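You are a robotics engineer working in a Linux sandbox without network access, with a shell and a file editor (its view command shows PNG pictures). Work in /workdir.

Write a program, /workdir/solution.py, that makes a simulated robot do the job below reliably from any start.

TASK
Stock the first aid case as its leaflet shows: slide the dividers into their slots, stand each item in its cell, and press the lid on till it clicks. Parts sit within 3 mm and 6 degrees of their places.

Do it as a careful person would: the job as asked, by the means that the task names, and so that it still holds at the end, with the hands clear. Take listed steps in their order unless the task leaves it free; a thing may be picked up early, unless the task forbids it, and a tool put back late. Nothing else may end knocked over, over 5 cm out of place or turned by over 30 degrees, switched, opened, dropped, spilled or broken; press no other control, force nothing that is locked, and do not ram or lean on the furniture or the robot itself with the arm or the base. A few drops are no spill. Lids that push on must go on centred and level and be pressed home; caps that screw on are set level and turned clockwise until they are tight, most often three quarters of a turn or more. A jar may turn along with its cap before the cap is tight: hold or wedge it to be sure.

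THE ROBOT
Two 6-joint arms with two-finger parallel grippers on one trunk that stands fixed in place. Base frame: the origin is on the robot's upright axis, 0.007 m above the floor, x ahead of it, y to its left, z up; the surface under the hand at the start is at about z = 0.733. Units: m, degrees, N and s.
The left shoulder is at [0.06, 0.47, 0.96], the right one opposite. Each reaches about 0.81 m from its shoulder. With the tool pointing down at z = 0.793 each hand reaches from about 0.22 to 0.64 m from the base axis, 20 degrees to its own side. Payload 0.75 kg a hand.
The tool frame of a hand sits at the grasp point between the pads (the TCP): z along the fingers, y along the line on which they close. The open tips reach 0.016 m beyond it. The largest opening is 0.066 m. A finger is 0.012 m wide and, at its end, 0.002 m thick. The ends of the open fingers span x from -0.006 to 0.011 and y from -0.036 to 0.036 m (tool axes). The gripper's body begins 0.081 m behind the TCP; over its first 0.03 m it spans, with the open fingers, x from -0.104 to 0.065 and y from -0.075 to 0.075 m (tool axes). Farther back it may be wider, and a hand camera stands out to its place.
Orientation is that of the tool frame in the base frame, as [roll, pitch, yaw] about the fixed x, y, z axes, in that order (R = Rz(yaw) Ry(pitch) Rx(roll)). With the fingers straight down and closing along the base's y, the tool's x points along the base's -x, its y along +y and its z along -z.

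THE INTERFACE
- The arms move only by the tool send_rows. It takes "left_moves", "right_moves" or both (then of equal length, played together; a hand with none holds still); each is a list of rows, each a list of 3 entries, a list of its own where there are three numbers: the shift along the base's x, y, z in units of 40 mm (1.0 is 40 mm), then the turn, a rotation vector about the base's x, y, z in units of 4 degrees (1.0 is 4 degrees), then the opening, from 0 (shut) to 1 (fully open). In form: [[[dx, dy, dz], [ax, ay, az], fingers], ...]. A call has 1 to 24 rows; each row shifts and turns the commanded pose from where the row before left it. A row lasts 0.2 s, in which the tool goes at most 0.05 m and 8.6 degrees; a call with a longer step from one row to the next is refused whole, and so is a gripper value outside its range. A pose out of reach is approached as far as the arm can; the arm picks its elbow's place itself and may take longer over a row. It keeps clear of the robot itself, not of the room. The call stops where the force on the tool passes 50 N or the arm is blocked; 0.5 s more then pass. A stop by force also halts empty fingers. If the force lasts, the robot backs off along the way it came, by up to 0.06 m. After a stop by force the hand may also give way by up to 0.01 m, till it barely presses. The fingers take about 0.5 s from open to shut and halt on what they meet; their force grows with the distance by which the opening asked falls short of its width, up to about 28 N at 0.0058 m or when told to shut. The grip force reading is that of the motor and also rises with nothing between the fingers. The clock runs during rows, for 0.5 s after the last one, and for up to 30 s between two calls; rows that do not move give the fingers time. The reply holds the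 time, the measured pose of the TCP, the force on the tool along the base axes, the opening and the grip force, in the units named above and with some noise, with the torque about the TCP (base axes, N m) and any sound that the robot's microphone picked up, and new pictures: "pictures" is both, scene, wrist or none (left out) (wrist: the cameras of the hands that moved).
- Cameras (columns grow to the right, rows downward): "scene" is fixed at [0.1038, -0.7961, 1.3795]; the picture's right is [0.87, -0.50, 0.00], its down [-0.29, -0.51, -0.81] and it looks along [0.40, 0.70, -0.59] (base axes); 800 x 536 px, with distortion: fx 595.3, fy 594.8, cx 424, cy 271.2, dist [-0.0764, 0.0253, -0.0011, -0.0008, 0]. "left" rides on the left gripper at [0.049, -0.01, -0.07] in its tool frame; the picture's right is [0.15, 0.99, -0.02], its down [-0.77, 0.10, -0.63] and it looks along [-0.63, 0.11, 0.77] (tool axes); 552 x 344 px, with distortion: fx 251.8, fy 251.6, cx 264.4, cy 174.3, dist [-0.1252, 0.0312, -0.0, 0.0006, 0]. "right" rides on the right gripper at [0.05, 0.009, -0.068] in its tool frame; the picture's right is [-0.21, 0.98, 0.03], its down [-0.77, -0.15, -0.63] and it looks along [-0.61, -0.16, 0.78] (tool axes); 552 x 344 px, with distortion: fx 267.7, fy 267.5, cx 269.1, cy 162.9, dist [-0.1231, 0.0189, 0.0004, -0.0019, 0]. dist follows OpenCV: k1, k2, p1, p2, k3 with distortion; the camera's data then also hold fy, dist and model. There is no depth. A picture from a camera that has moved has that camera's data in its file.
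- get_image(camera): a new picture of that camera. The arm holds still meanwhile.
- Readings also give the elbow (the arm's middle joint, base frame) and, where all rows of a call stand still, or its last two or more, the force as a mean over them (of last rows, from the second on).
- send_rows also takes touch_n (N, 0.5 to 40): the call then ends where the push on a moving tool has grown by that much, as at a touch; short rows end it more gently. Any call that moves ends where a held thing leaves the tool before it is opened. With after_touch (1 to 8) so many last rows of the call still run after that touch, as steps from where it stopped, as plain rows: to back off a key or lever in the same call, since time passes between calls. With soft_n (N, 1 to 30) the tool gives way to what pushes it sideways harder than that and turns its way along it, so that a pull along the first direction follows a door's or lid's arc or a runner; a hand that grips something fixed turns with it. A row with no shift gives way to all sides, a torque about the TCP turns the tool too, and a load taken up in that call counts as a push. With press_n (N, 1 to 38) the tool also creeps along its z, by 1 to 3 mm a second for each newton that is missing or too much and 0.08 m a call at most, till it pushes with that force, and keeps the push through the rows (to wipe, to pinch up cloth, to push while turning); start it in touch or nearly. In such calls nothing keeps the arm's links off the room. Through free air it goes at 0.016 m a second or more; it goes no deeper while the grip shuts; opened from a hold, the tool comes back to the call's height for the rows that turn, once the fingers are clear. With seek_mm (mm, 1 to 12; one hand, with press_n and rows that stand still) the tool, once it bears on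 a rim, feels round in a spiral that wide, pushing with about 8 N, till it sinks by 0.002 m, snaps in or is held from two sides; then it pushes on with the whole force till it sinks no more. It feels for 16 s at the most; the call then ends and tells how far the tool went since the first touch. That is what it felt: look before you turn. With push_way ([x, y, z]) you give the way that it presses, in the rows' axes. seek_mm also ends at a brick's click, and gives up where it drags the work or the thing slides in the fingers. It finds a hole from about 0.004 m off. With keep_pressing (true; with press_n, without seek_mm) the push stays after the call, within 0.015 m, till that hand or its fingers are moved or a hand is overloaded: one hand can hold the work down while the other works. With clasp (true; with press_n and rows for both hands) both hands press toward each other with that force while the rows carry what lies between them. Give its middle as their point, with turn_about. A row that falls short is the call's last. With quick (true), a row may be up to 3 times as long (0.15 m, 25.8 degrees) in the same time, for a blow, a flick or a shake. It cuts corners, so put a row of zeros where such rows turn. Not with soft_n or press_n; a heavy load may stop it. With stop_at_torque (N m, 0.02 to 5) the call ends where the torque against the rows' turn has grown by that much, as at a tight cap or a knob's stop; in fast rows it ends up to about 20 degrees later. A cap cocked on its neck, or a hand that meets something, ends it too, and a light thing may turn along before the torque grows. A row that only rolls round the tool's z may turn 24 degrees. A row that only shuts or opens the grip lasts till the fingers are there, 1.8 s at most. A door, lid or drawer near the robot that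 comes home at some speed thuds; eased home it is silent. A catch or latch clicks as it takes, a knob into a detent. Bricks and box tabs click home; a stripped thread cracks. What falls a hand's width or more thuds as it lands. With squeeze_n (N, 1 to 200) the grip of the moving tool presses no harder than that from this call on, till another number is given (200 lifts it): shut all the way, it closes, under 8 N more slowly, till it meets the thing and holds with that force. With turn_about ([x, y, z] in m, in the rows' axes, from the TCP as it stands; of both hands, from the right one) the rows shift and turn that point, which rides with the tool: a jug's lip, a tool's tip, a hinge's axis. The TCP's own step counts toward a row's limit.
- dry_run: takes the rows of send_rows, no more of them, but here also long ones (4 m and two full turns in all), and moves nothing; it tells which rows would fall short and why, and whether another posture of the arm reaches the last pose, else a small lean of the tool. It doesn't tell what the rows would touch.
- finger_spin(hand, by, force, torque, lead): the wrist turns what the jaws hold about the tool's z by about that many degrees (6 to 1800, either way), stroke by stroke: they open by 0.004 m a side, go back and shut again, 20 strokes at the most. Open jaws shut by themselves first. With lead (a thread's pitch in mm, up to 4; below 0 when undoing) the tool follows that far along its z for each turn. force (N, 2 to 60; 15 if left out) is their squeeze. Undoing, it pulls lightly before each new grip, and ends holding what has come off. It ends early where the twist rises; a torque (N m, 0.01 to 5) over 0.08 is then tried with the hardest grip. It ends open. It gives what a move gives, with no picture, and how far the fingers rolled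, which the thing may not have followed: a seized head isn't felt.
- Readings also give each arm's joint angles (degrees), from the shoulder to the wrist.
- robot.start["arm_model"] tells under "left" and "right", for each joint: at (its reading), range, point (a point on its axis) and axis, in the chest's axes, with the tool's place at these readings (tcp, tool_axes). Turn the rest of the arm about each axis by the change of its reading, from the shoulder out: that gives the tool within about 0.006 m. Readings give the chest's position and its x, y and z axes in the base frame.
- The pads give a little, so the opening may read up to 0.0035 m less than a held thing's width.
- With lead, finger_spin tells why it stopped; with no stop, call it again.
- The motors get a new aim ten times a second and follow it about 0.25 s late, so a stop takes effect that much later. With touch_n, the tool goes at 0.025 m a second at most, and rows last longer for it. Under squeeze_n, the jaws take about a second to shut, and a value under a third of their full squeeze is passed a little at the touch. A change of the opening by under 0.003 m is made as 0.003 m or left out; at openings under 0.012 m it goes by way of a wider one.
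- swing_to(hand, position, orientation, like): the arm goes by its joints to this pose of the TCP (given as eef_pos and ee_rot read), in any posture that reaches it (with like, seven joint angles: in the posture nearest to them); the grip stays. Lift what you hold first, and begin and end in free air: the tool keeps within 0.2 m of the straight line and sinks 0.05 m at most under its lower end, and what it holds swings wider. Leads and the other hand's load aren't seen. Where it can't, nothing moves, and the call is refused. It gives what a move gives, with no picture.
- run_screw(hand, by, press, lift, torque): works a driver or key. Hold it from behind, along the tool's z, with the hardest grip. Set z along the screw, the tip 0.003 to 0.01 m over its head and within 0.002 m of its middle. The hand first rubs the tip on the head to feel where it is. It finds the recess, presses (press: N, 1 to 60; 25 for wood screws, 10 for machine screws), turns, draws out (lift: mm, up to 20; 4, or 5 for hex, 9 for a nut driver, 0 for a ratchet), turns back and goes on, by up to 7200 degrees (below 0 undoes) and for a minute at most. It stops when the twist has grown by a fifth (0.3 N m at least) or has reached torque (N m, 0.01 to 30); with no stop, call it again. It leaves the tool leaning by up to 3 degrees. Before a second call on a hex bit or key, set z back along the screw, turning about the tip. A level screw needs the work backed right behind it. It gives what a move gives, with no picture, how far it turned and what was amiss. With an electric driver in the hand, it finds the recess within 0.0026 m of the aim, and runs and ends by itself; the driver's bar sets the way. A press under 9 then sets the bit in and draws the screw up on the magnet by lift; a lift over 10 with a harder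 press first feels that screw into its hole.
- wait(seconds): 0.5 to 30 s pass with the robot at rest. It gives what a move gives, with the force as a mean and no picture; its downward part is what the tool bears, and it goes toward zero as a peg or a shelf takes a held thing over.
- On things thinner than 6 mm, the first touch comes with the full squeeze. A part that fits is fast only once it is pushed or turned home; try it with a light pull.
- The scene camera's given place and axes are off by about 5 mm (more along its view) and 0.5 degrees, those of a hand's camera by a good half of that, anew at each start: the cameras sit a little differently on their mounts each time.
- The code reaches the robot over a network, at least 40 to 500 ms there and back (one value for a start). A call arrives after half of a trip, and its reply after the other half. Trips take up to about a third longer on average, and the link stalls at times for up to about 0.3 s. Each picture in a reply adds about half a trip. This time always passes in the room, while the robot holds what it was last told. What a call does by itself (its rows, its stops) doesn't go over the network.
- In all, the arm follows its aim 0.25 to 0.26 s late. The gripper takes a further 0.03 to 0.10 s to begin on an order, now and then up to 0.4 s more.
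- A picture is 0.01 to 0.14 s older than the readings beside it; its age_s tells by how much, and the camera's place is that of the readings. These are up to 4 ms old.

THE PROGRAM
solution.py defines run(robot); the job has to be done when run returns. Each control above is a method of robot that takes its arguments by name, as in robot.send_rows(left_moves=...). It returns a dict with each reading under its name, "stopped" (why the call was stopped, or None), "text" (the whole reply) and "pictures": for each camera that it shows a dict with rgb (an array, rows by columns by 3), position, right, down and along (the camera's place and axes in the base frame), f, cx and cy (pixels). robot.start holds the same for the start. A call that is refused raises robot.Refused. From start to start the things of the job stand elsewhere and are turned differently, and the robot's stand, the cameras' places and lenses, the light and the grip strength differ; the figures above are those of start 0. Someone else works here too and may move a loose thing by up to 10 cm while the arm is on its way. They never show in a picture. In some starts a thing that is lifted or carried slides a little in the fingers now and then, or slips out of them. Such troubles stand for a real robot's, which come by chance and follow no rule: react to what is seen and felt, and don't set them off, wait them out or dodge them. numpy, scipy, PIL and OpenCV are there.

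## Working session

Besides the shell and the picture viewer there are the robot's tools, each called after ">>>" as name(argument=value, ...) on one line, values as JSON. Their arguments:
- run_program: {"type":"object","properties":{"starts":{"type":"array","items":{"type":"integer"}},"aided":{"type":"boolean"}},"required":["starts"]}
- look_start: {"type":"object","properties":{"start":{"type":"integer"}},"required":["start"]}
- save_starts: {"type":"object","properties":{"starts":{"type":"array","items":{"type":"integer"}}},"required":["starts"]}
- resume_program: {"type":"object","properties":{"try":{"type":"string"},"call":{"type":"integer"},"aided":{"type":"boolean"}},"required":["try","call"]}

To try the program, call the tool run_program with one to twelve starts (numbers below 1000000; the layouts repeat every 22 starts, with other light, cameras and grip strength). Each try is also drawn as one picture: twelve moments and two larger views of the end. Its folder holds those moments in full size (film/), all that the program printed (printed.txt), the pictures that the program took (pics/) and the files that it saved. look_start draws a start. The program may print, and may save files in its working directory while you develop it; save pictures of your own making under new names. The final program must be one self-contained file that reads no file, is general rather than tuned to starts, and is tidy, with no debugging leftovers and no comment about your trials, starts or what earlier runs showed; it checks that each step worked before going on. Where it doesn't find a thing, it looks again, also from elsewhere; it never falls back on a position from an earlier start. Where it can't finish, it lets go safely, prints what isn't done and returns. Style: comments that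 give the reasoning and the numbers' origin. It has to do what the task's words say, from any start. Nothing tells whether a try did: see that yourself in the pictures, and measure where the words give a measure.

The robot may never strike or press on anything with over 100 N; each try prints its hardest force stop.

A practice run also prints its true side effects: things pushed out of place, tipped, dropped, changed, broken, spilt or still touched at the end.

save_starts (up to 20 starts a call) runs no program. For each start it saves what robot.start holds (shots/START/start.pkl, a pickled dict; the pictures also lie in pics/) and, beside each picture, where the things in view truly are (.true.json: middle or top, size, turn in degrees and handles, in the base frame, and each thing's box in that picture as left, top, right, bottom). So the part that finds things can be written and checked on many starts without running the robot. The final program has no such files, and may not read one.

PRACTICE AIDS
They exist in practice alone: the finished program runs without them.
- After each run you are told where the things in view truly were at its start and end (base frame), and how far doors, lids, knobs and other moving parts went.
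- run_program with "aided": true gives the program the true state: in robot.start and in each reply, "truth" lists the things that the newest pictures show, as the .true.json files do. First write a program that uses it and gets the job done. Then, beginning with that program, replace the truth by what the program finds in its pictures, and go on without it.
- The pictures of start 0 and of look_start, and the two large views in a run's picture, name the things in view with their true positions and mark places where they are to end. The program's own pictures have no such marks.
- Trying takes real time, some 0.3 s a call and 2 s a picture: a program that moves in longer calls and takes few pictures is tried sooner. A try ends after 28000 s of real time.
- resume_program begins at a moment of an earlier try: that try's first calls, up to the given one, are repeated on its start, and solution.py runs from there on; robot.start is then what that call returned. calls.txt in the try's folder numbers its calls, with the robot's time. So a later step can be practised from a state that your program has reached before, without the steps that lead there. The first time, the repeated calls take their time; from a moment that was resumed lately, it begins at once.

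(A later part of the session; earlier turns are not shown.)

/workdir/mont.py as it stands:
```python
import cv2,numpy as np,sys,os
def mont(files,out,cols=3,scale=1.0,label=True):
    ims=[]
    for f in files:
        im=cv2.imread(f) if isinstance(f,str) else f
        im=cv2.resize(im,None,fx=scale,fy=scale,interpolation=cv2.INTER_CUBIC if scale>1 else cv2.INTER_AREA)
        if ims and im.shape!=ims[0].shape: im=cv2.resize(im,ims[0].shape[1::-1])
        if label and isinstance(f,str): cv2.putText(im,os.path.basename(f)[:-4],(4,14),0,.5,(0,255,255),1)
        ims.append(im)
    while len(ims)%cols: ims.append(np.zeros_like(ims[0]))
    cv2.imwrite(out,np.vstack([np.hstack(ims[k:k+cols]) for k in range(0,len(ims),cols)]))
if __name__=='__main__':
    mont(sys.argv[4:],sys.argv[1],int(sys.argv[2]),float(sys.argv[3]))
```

```bash
cd /workdir && cat src/60_job.py tail_dev.py dev.py data.py
```

```text
# ----------------------------------------------------------------------------
# The job
# ----------------------------------------------------------------------------

NUDGED = np.diag([4 * MM, 4 * MM, 2 * MM, 0.5 * DEG, 0.5 * DEG, 3 * DEG])
IN_HAND = np.diag(spread(3 * MM, 3 * DEG))
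LID_SEAT = pose((0, 0, 27 * MM))


class Job(Bench):
    steps = ()

    def find_case(self, arm):
        for looker in (arm, *self.arms):
            for view in self.looks(looker, self.case.middle, 0.28, FROM_ABOVE):
                if self.sight_case(view, wide=0.15) is not None:
                    return
        raise Stuck('the case is not to be seen')

    def bring_case(self, tasks):
        """Slides the case to where the tasks are easy."""
        for _ in range(4):
            station = plan_station(self.case, tasks, Terrain(0, self.surroundings), self.trays)
            if station is None:
                return
            terrain = self.terrain(without=self.case)
            for share in (1, 0.7, 0.4):
                goal = part_way(self.case.frame, station, share)
                move = min((plan_move(arm, self.case, goal, terrain) for arm in self.arms), key=lambda move: move.cost)
                if np.isfinite(move.cost):
                    break
            else:
                return
            arm, start = move.arm, self.case.frame
            grip = inverse(start) @ move.thing.frame @ move.grip
            note('slide', arm.side, brief(start), brief(goal), 'grip', grip[:3, 3] / MM, 'cost %.1f' % move.cost)  #DEV
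            arm.opening = move.opening
            self.travel(arm, raised(start @ grip, 0.04), pictures='wrist')
            self.tracker.doubt(2 * MM, 1 * DEG)
            seen = self.sight_case(arm.view())
            if seen is not None:
                arm.move(raised(seen @ grip, 0.03), seen @ grip, pace=0.012)
                arm.grip(0, squeeze_n=CASE.squeeze)
                note('   gap', arm.gap)  #DEV
                arm.follow([part_way(seen, goal, share) @ grip for share in np.linspace(0, 1, 23)], free=False)
                arm.grip(move.opening)
                self.tracker.doubt(0.03, 20 * DEG, arm.tool @ inverse(grip))
                arm.move(raised(arm.tool, 0.045), pace=0.015)
            self.find_case(arm)
            note('   now', brief(self.case.frame))  #DEV

    def take(self, part, goal):
        """Picks up the handiest part of this kind, in a grip that suits the goal."""
        things = [thing for thing in self.loose if thing.name == part.name]
        moves = [(plan_move(arm, thing, goal, terrain), thing) for thing in things
                 for terrain in [self.terrain(without=thing)] for arm in self.arms]
        move, thing = min(moves, key=lambda entry: entry[0].cost)
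        if np.isinf(move.cost):
            raise Stuck(f'no grip takes the {part.name} to its place')
        arm, tool = move.arm, move.thing.frame @ move.grip
        note('take', part.name, arm.side, brief(move.thing.frame), 'cost %.1f' % move.cost, 'tip', carry(move.grip, TIP) / MM, 'axis', move.grip[:3, 2] * 100)  #DEV
        rise = carry(thing.frame, thing.corners)[:, 2].max() - carry(tool, TIP)[2] + 24 * MM
        arm.opening = OPEN
        self.travel(arm, tool @ pose((0, 0, rise / tool[2, 2])), pictures='wrist')
        self.loose.remove(thing)
        self.last_seen = thing.place
        fit = Fit(move.thing, [arm.view()], [self.case, *self.contents, *self.loose], NUDGED, (12, 8, 5, 3, 2))
        show('before', fit)  #DEV
        note('   shift', mmdeg(step_to(move.thing.frame, fit.thing.frame)))  #DEV
        if fit.support < 0.5:
            raise Mishap(f'the {part.name} is not where it was')
        tool = fit.thing.frame @ move.grip
        arm.opening = move.opening
        arm.move(raised(tool, rise), raised(tool, rise - 16 * MM), pace=0.02)
        arm.settle(raised(tool, rise - 16 * MM), 1.5 * MM, 5 * MM)
        arm.move(tool, pace=0.01)
        arm.settle(tool, 1.2 * MM, 3 * MM)
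        arm.grip(0, squeeze_n=part.squeeze)
        note('   gap %.1f' % (arm.gap / MM), arm.reply[arm.side + '_gripper_force'])  #DEV
        arm.held = part.at(inverse(arm.tool) @ fit.thing.frame)
        arm.move(raised(tool, 0.04), pace=0.012)
        if arm.gap < 0.5 * part.widths.min():
            raise Mishap(f'the {part.name} was missed')
        return arm, inverse(goal) @ move.goal

    def sight_held(self, arm):
        """Measures how the part sits in the fingers, and returns the case's pose in the same view."""
        view = arm.view()
        guess = arm.held.at(arm.tool @ arm.held.frame)
        fit = Fit(guess, [view], (), IN_HAND, (14, 10, 6, 4, 2))
        show('held', fit)  #DEV
        note('   in hand', mmdeg(step_to(np.eye(4), inverse(guess.frame) @ fit.thing.frame)), 'sd', mmdeg(np.sqrt(np.diag(fit.covariance))))  #DEV
        if fit.support > 0.4:
            arm.held = arm.held.at(inverse(arm.tool) @ fit.thing.frame)
        self.tracker.doubt(2 * MM, 1 * DEG)
        seen = self.sight_case(view, [fit.thing])
        if seen is None:
            raise Stuck('the case is lost')
        return seen

    def hover(self, arm, target):
        """Brings the held part to this pose in the case, and returns the case's pose as seen from there."""
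        self.travel(arm, self.case.frame @ target @ inverse(arm.held.frame), pictures='wrist')
        for _ in range(3):
            case = self.sight_held(arm)
            goal = case @ target @ inverse(arm.held.frame)
            if np.all(np.abs(step_to(arm.tool, goal)) < spread(5 * MM, 4 * DEG)):
                break
            arm.move(goal, pace=0.015, pictures='wrist')
        return case

    def slide_in(self, arm, seat):
        """A divider has 0.6 mm of play lengthwise and no lead-in, which is less than the arm errs.

        So it goes in by one corner, is drawn against that end of the slot, and is then set level.
        """
        toward = -np.sign(inverse(arm.held.frame)[1, 0])        # the way that the hand leans

        def tilted(angle, inward, upward):
            corner = np.array([0, -toward * DIVIDER.size[1] / 2, 0])
            shift = np.array([0, toward * (inward - 0.65), RIM - FLOOR + upward]) * MM
            return seat @ pose(corner + shift, (toward * angle * DEG, 0, 0)) @ pose(-corner)

        case = self.hover(arm, tilted(5, 2.2, 20))
        arm.move(case @ tilted(10, 2.2, 8) @ inverse(arm.held.frame), pace=0.012, pictures='wrist')
        case = self.sight_held(arm)
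        tools = [case @ tilted(*step) @ inverse(arm.held.frame) for step in (
            (10, 2.2, 5), (10, 2.2, -5.5), (10, -0.8, -5.5), (5, -1.2, -6.5), (0, -1.4, -8), (0, -0.8, -31))]
        arm.move(tools[0], pace=0.01)
        arm.settle(tools[0])
        arm.move(*tools[1:5], pace=0.006, free=False, pictures='wrist')
        note('   half', mmdeg(step_to(tools[4], arm.tool)))  #DEV
        arm.move(tools[5], pace=0.008, free=False)
        note('   down', mmdeg(step_to(tools[5], arm.tool)))  #DEV

    def stand_in(self, arm, seat):
        case = self.hover(arm, raised(seat, 80 * MM))
        arm.move(case @ raised(seat, 76 * MM) @ inverse(arm.held.frame), case @ raised(seat, 52 * MM) @ inverse(arm.held.frame), pace=0.012, pictures='wrist')
        tool = self.sight_held(arm) @ seat @ inverse(arm.held.frame)
        arm.settle(raised(tool, 50 * MM), 1.3 * MM, 5 * MM)
        arm.move(raised(tool, 8 * MM), pace=0.01)
        arm.settle(raised(tool, 8 * MM), 0.8 * MM, 4 * MM)
        arm.move(raised(tool, -1 * MM), pace=0.006, free=False)
        note('   down', mmdeg(step_to(tool, arm.tool)))  #DEV

    def let_go(self, arm, seat):
        """Opens, draws back, and tells whether the part sits well."""
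        part, arm.held = arm.held, None
        arm.grip(min(arm.gap + PLAY, OPEN))
        arm.move(raised(arm.tool, 0.035), pace=0.01)
        arm.opening = OPEN
        arm.move(arm.tool @ pose((0, 0, -0.04)), pace=0.02, pictures='wrist', rest=2)
        view = arm.view()
        self.tracker.doubt(3 * MM, 2 * DEG)
        case = self.sight_case(view, [part.at(self.case.frame @ seat)])
        if case is None:
            raise Stuck('the case is lost')
        fit = Fit(part.at(case @ seat), [view], [CASE.at(case), *self.contents], IN_HAND, (8, 6, 4, 2))
        show('after', fit)  #DEV
        note('   SEAT', part.name, mmdeg(step_to(np.eye(4), inverse(case @ seat) @ fit.thing.frame)), 's%.2f' % fit.support)  #DEV
        truth_report()  #DEV
        self.seated.append(part.at(seat))
        return True

    def stock(self, part, seat):
        for _ in range(3):
            try:
                if not any(thing.name == part.name for thing in self.loose):
                    self.search(part, self.last_seen)
                arm, turn = self.take(part, self.case.frame @ seat)
                (self.slide_in if part is DIVIDER else self.stand_in)(arm, seat @ turn)
                if self.let_go(arm, seat):
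                    return
            except Mishap as mishap:
                note('MISHAP', mishap)  #DEV
                for arm in self.at_work:
                    arm.held = None
        raise Stuck(f'the {part.name} would not go into its place')

    def work(self):
        if not self.steps:  #DEV
            self.steps = self.survey()
        self.last_seen = self.trays[1].place
        while self.steps:
            checkpoint(self)  #DEV
            part, seat = self.steps[0]
            part = SAME(part)  #DEV
            if len(self.steps) == 18:
                self.bring_case([(self.right, part, seat) for part, seat in self.steps[:8]])
            if len(self.steps) == 10:
                self.bring_case([(self.left, part, seat) for part, seat in self.steps] + [(self.right, LID, LID_SEAT)])
            self.stock(part, seat)
            del self.steps[0]
        checkpoint(self)  #DEV


def run(robot):
    job = Job(robot)
    job = restore(job, robot)  #DEV
    try:
        job.work()
    except Stuck as trouble:
        print(f'Not done: {trouble}.')
    for arm in list(job.at_work):
        job.park(arm)


# ---- development only ----
import os, pickle, time, traceback
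np.set_printoptions(precision=1, suppress=True, linewidth=220)
class Dev:
    calls = 0; shots = 0; log = None; truth = {}; t = 0; pics = 0
def note(*a):
    Dev.log = Dev.log or open('log.txt', 'w')
    print('%3d' % Dev.calls, *a, file=Dev.log, flush=True)
def brief(F):
    return '(%.1f %.1f %.1f y%.1f t%.1f)' % (*F[:3, 3] / MM, yaw_of(F) / DEG, tilt_of(F) / DEG)
def mmdeg(step):
    return step / spread(MM, DEG)
def overlay(view, things, others=()):
    im = cv2.resize(view.raw[..., ::-1].copy(), None, fx=1.5, fy=1.5, interpolation=cv2.INTER_CUBIC)
    for t in things:
        o = Outline(view, t, [x for x in [*things, *others] if x is not t])
        for u in (o.pixels if o.count else []): cv2.circle(im, tuple(np.round((u + .5) * 1.5 - .5).astype(int).tolist()), 1, (0, 255, 0) if t.colour in ('orange', 'red', 'pink') else (0, 0, 255), -1)
    return im
def show(tag, fit, save=True):
    note('   fit', tag, brief(fit.thing.frame), 's%.2f c%.2f n%d' % (fit.support, fit.colouring, fit.count))
    if save:
        for v in fit.views[-2:]:
            Dev.shots += 1; cv2.imwrite('d%03d_%03d_%s.jpg' % (Dev.calls, Dev.shots, tag.split()[0]), overlay(v, [fit.thing], fit.others))
def show_all(views, things):
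    for v in views:
        Dev.shots += 1; cv2.imwrite('d%03d_%03d_all.jpg' % (Dev.calls, Dev.shots), overlay(v, things))
class Saver(pickle.Pickler):
    def persistent_id(self, o):
        if isinstance(o, Tap): return 'robot'
        if isinstance(o, type) and globals().get(o.__name__) is o: return o.__name__
        return SHARED.get(id(o))
SHARED = {id(getattr(p, k) if k else p): (i, k) for i, p in enumerate([CASE, DIVIDER, LID, *ITEMS]) for k in ('', 'solids', 'grips', 'widths', 'drawbacks')}
SAME = lambda part: part
def checkpoint(job):
    note('CHECKPOINT', len(job.steps), 'cpu %.0f' % time.process_time())
    Saver(open('state%d.pkl' % Dev.calls, 'wb')).dump(job)
    if len(job.steps) <= STOP_AT: raise Stuck('stop')
STOP_AT = -1
def restore(job, robot):
    if robot.start['t'] < .5: return job
    import glob
    for folder, call in (l.split() for l in open('/workdir/resume.txt')):
        class Loader(pickle.Unpickler):
            def persistent_load(self, k):
                if k == 'robot': return robot
                if isinstance(k, str): return globals()[k]
                p = [CASE, DIVIDER, LID, *ITEMS][k[0]]
                return getattr(p, k[1]) if k[1] else p
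        old = Loader(open(f'/workdir/runs/{folder}/state{call}.pkl', 'rb')).load()
        if all(np.linalg.norm(a.reading[:3, 3] - b.reading[:3, 3]) < .004 for a, b in zip(old.arms, job.arms)):
            Dev.calls = int(call); note('restored', folder, call); return old
    raise RuntimeError('no state')
def truth_report():
    T = Dev.truth; c = [t for t in T if t['name'] == 'first aid case']
    if not c: return
    F = upright(*c[0]['centre'][:2], c[0]['foot_top_z'][0], c[0]['yaw'] * DEG); s = ''
    for t in T:
        p = carry(inverse(F), t['centre']) / MM
        if t is not c[0] and abs(p[0]) < 135 and abs(p[1]) < 75: s += ' %s%s/%s' % (t['name'][:3], p.round().astype(int), t.get('tilt'))
    note('   truth', brief(F), s)
class Tap:
    def __init__(self, robot):
        self.robot, self.start, self.Refused, self.replies = robot, robot.start, robot.Refused, []
    def __getattr__(self, name):
        def call(**k):
            r = getattr(self.robot, name)(**k); Dev.calls += 1
            c = dict(r); c['pictures'] = {n: {**p, 'rgb': cv2.imencode('.png', np.asarray(p['rgb']))[1]} for n, p in (r.get('pictures') or {}).items()}
            self.replies.append((name, k, c))
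            if r.get('stopped'): note('STOPPED', r['stopped'])
            extra = [l for l in r.get('text', '').split('\n') if not l.startswith(('t:', 'left', 'right', 'chest', 'truth'))]
            if extra: note('TEXT', ' / '.join(extra)[:300])
            if 'truth' in r and r['truth']: Dev.truth = r['truth']
            return r
        return call
plain_run = run
def run(robot):
    tap = Tap(robot)
    try:
        plain_run(tap)
    except Exception:
        note(traceback.format_exc()); print(traceback.format_exc()[-600:])
    if not hasattr(robot, 'replayed'):
        pickle.dump((robot.start, tap.replies), open('replies.pkl', 'wb'))
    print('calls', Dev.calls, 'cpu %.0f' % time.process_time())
import glob,time,pickle,sys
for _f in sorted(glob.glob('/workdir/src/*.py')): exec(compile(open(_f).read(),_f,'exec'))
from data import survey
from mont import mont
np.set_printoptions(precision=2,suppress=True,linewidth=200)
def draw(view,things,others=(),scale=1,col=(0,0,255)):
    im=cv2.resize(view.raw[...,::-1].copy(),None,fx=scale,fy=scale,interpolation=cv2.INTER_CUBIC)
    for t in things:
        o=Outline(view,t,[x for x in list(things)+list(others) if x is not t])
        if o.count:
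            for u in o.pixels: cv2.circle(im,tuple(np.round((u+.5)*scale-.5).astype(int).tolist()),int(scale>2),col,-1)
    return im
def camframe(p): return pose(p['position'],Rotation.from_matrix(np.array([p['right'],p['down'],p['along']]).T).as_matrix())
def load(n):
    st,log,tr=survey(n); c=pickle.load(open(f'/workdir/cal/{n}.pkl','rb'))
    class R: start=st
    arms={h:Arm(R,h) for h in ('left','right')}; V=[]
    for k,a in enumerate(arms.values()): a.zeros,a.mount,a.white=c['zeros'][k],c['mount'][k],c['white'][k]
    for l in log:
        a=arms[l['h']]; a.read(l['r']); v=a.view(); v.tag=l['tag']; V.append(v)
    return V,c,tr,arms
def shape_terms(o,thing,variants,h):
    """pixels per unit of each parameter"""
    P=carry(inverse(thing.frame),o.points); A,B=thing.edge_ends[:,0],thing.edge_ends[:,1]
    t=np.clip(((P[:,None]-A)*(B-A)).sum(2)/((B-A)**2).sum(1),0,1); k=np.linalg.norm(A+t[...,None]*(B-A)-P[:,None],axis=2).argmin(1); t=t[np.arange(len(P)),k]
    idx=[];off=0
    for so in thing.solids:
        idx.append(off+np.abs(so.edge_ends[:,:,None]-so.corners).sum(3).argmin(2)); off+=len(so.corners)
    idx=np.concatenate(idx)[k]; out=[]
    for w in variants:
        d=(w.corners-thing.corners)/h; out.append((((d[idx[:,0]]*(1-t[:,None])+d[idx[:,1]]*t[:,None])@thing.frame[:3,:3].T)*o.terms[:,:3]).sum(1))
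    return np.array(out).T
def fit_shape(maker,p,inst,rounds=(4,3,2,2),fixed=(),prior=3.):
    """inst: list of [frame,views,others,freedom]; last fitted frames are returned"""
    keys=[k for k in p if k not in fixed]; p=dict(p); cur=[i[0] for i in inst]; am=[np.zeros(i[3].shape[1]) for i in inst]
    for R in rounds:
        th=maker(**p); var=[maker(**{**p,k:p[k]+.05}) for k in keys]; N=np.eye(len(keys))/prior**2; b=np.zeros(len(keys)); sup=[]; back=[]
        for j,(F,views,others,fr) in enumerate(inst):
            t=th.at(nudged(F,fr@am[j])); os=[o for v in views if (o:=Outline(v,t,others)).count]
            if not os: back.append(None); continue
            off,fo=map(np.concatenate,zip(*(o.search(R) for o in os))); A=np.concatenate([o.terms for o in os])@fr; S=np.concatenate([shape_terms(o,t,var,.05) for o in os])
            off=off+A@am[j]; x=am[j]
            for it in range(4):
                w=fo*4*min(1,40*len(os)/len(fo))/(1+((off-A@x)/(R*.3))**2); Ni=np.linalg.inv(A.T@(A*w[:,None])+np.eye(A.shape[1])); x=Ni@A.T@(w*off)
            C=S.T@(A*w[:,None]); N+=S.T@(S*w[:,None])-C@Ni@C.T; b+=S.T@(w*off)-C@x; sup.append((fo*np.exp(-((off-A@x)/1.2)**2)).mean()); back.append((x,Ni@C.T))
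        d=np.linalg.solve(N,b)
        for j,k in enumerate(back):
            if k: am[j]=k[0]-k[1]@d; cur[j]=nudged(inst[j][0],inst[j][3]@am[j])
        for k,x in zip(keys,d): p[k]=round(float(p[k]+x),2)
    print(len(sup),'support %.2f'%np.mean(sup),p,np.sqrt(np.diag(np.linalg.inv(N))))
    return p,cur
import pickle,glob
import numpy as np
def survey(n):
    return pickle.load(open(sorted(glob.glob(f'/workdir/runs/01[012]_start{n}/log.pkl'))[-1],'rb'))
```

View /workdir/start0/pics/000_scene.png

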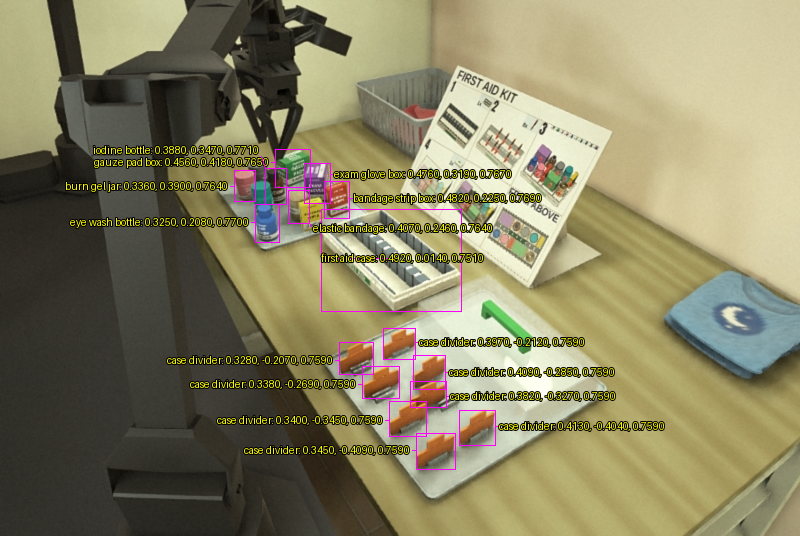

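```bash
cd /workdir && ls runs | tail -8 && ls runs/015_start0 && tail -40 runs/015_start0/log.txt
```

```text
012_start19
012_start20
012_start21
012_start22
014_start0
014_start5
015_start0
015_start13
calls.txt
d003_001_case.jpg
d004_002_case.jpg
d005_003_case.jpg
d006_004_case.jpg
d007_005_case.jpg
d008_006_case.jpg
d010_007_case.jpg
d011_008_case.jpg
d012_009_case.jpg
d013_010_case.jpg
d014_011_case.jpg
d015_012_case.jpg
d016_013_leaflet.jpg
d016_014_leaflet.jpg
d017_015_panel.jpg
d018_016_divider.jpg
d021_017_divider.jpg
d021_018_divider.jpg
d021_019_all.jpg
d021_020_all.jpg
d021_021_all.jpg
d021_022_all.jpg
d023_023_item.jpg
d026_024_item.jpg
d026_025_item.jpg
d026_026_all.jpg
d026_027_all.jpg
d026_028_all.jpg
d026_029_all.jpg
d027_030_case.jpg
d033_031_case.jpg
d035_032_before.jpg
d040_033_held.jpg
d040_034_case.jpg
d041_035_held.jpg
d041_036_case.jpg
d049_037_case.jpg
film
film.png
log.txt
pics
printed.txt
solution.py
state26.pkl
 26    fit item tray (406.2 339.0 713.1 y-87.3 t0.0) s0.49 c0.78 n881
 26    fit cold spray can (341.6 289.7 734.5 y-0.7 t0.0) s0.73 c0.92 n248
 26    fit eye wash bottle (321.2 205.6 733.8 y0.0 t0.0) s0.76 c0.88 n351
 26    fit burn gel jar (334.1 387.5 734.3 y0.5 t0.0) s0.73 c0.90 n345
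 26    fit elastic bandage (403.3 242.0 732.0 y3.2 t0.0) s0.79 c0.80 n155
 26    fit exam glove box (473.2 315.0 733.0 y61.2 t0.0) s0.85 c0.71 n623
 26    fit cotton ball jar (374.9 424.8 733.4 y-1.4 t0.0) s0.66 c0.99 n261
 26    fit iodine bottle (385.1 343.2 733.6 y3.8 t0.0) s0.60 c0.75 n568
 26    fit alcohol wipe box (411.7 195.2 733.7 y90.7 t0.0) s0.80 c0.83 n112
 26    fit bandage strip box (478.2 220.7 733.6 y97.2 t0.0) s0.83 c0.53 n281
 26    fit gauze pad box (454.2 413.9 733.3 y14.7 t0.0) s0.78 c0.55 n573
 26 missing []
 26 CHECKPOINT 18 cpu 43
 26 slide left (488.6 10.5 730.4 y-85.7 t0.0) (392.6 -13.5 730.4 y-37.7 t0.0) grip [-36.8  -0.   34.4] cost 1.2
 27    fit case (488.7 10.7 731.0 y-85.7 t0.2) s0.78 c1.00 n405
 27    surprise 1.4
 29    gap 0.0198
 33    fit case (395.4 -11.5 731.6 y-41.5 t0.4) s0.78 c1.00 n539
 33    surprise 1.7
 33    now (395.7 -11.5 730.8 y-41.5 t0.0)
 33 take divider right (322.6 -208.6 737.3 y-82.3 t0.0) cost 0.7 tip [ 0.  0. 30.] axis [  0.   17.4 -98.5]
 35    fit before (322.7 -210.5 735.4 y-81.5 t1.2) s0.52 c0.73 n228
 35    shift [ 0.2 -2.  -1.9 -1.1 -0.2  0.8]
 36       settle [ 0.1 -0.8 -0.4] [-0.1  0.  -0.3]
 37       settle [-0.4 -0.5 -1. ] [-0.  -0.  -0.2]
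 38    gap 2.2 27.7
 40    fit held (385.5 45.5 787.2 y-44.8 t5.8) s0.51 c0.83 n133
 40    in hand [ 3.2 -0.1 -0.7 -0.3 -3.5 -2.9] sd [0.5 0.5 0.4 0.6 0.6 0.3]
 40    fit case (396.2 -12.2 728.3 y-41.7 t0.5) s0.79 c0.99 n353
 40    surprise 5.2
 41    fit held (381.3 48.5 776.1 y-42.0 t9.4) s0.54 c0.81 n132
 41    in hand [ 0.1 -0.1  0.2 -0.   0.  -0.3] sd [0.4 0.4 0.4 0.5 0.5 0.3]
 41    fit case (395.9 -11.5 730.4 y-41.7 t0.3) s0.81 c1.00 n350
 41    surprise 1.6
 42       settle [-1.5  0.3 -1.4] [-0.1  0.2  0.3]
 43       settle [-1.2 -0.6 -1.6] [-0.1  0.3  0.1]
 44       settle [ 0.5 -0.5 -1.1] [-0.2 -0.1 -0.1]
 45    half [ 1.3  0.9  7.3  0.6 -0.6  0.1]
 46    down [ 7.7  8.2 27.5  2.4 -1.7 -0.2]
 49    fit case (398.8 -4.7 729.7 y-43.0 t0.7) s0.49 c0.99 n249
```

```bash
cd /workdir && python3 mont.py v/a.png 2 1 runs/015_start0/d035_032_before.jpg runs/015_start0/d040_033_held.jpg runs/015_start0/d041_036_case.jpg runs/015_start0/d049_037_case.jpg 2>&1 | tail -3
```

```text
(no output)
```

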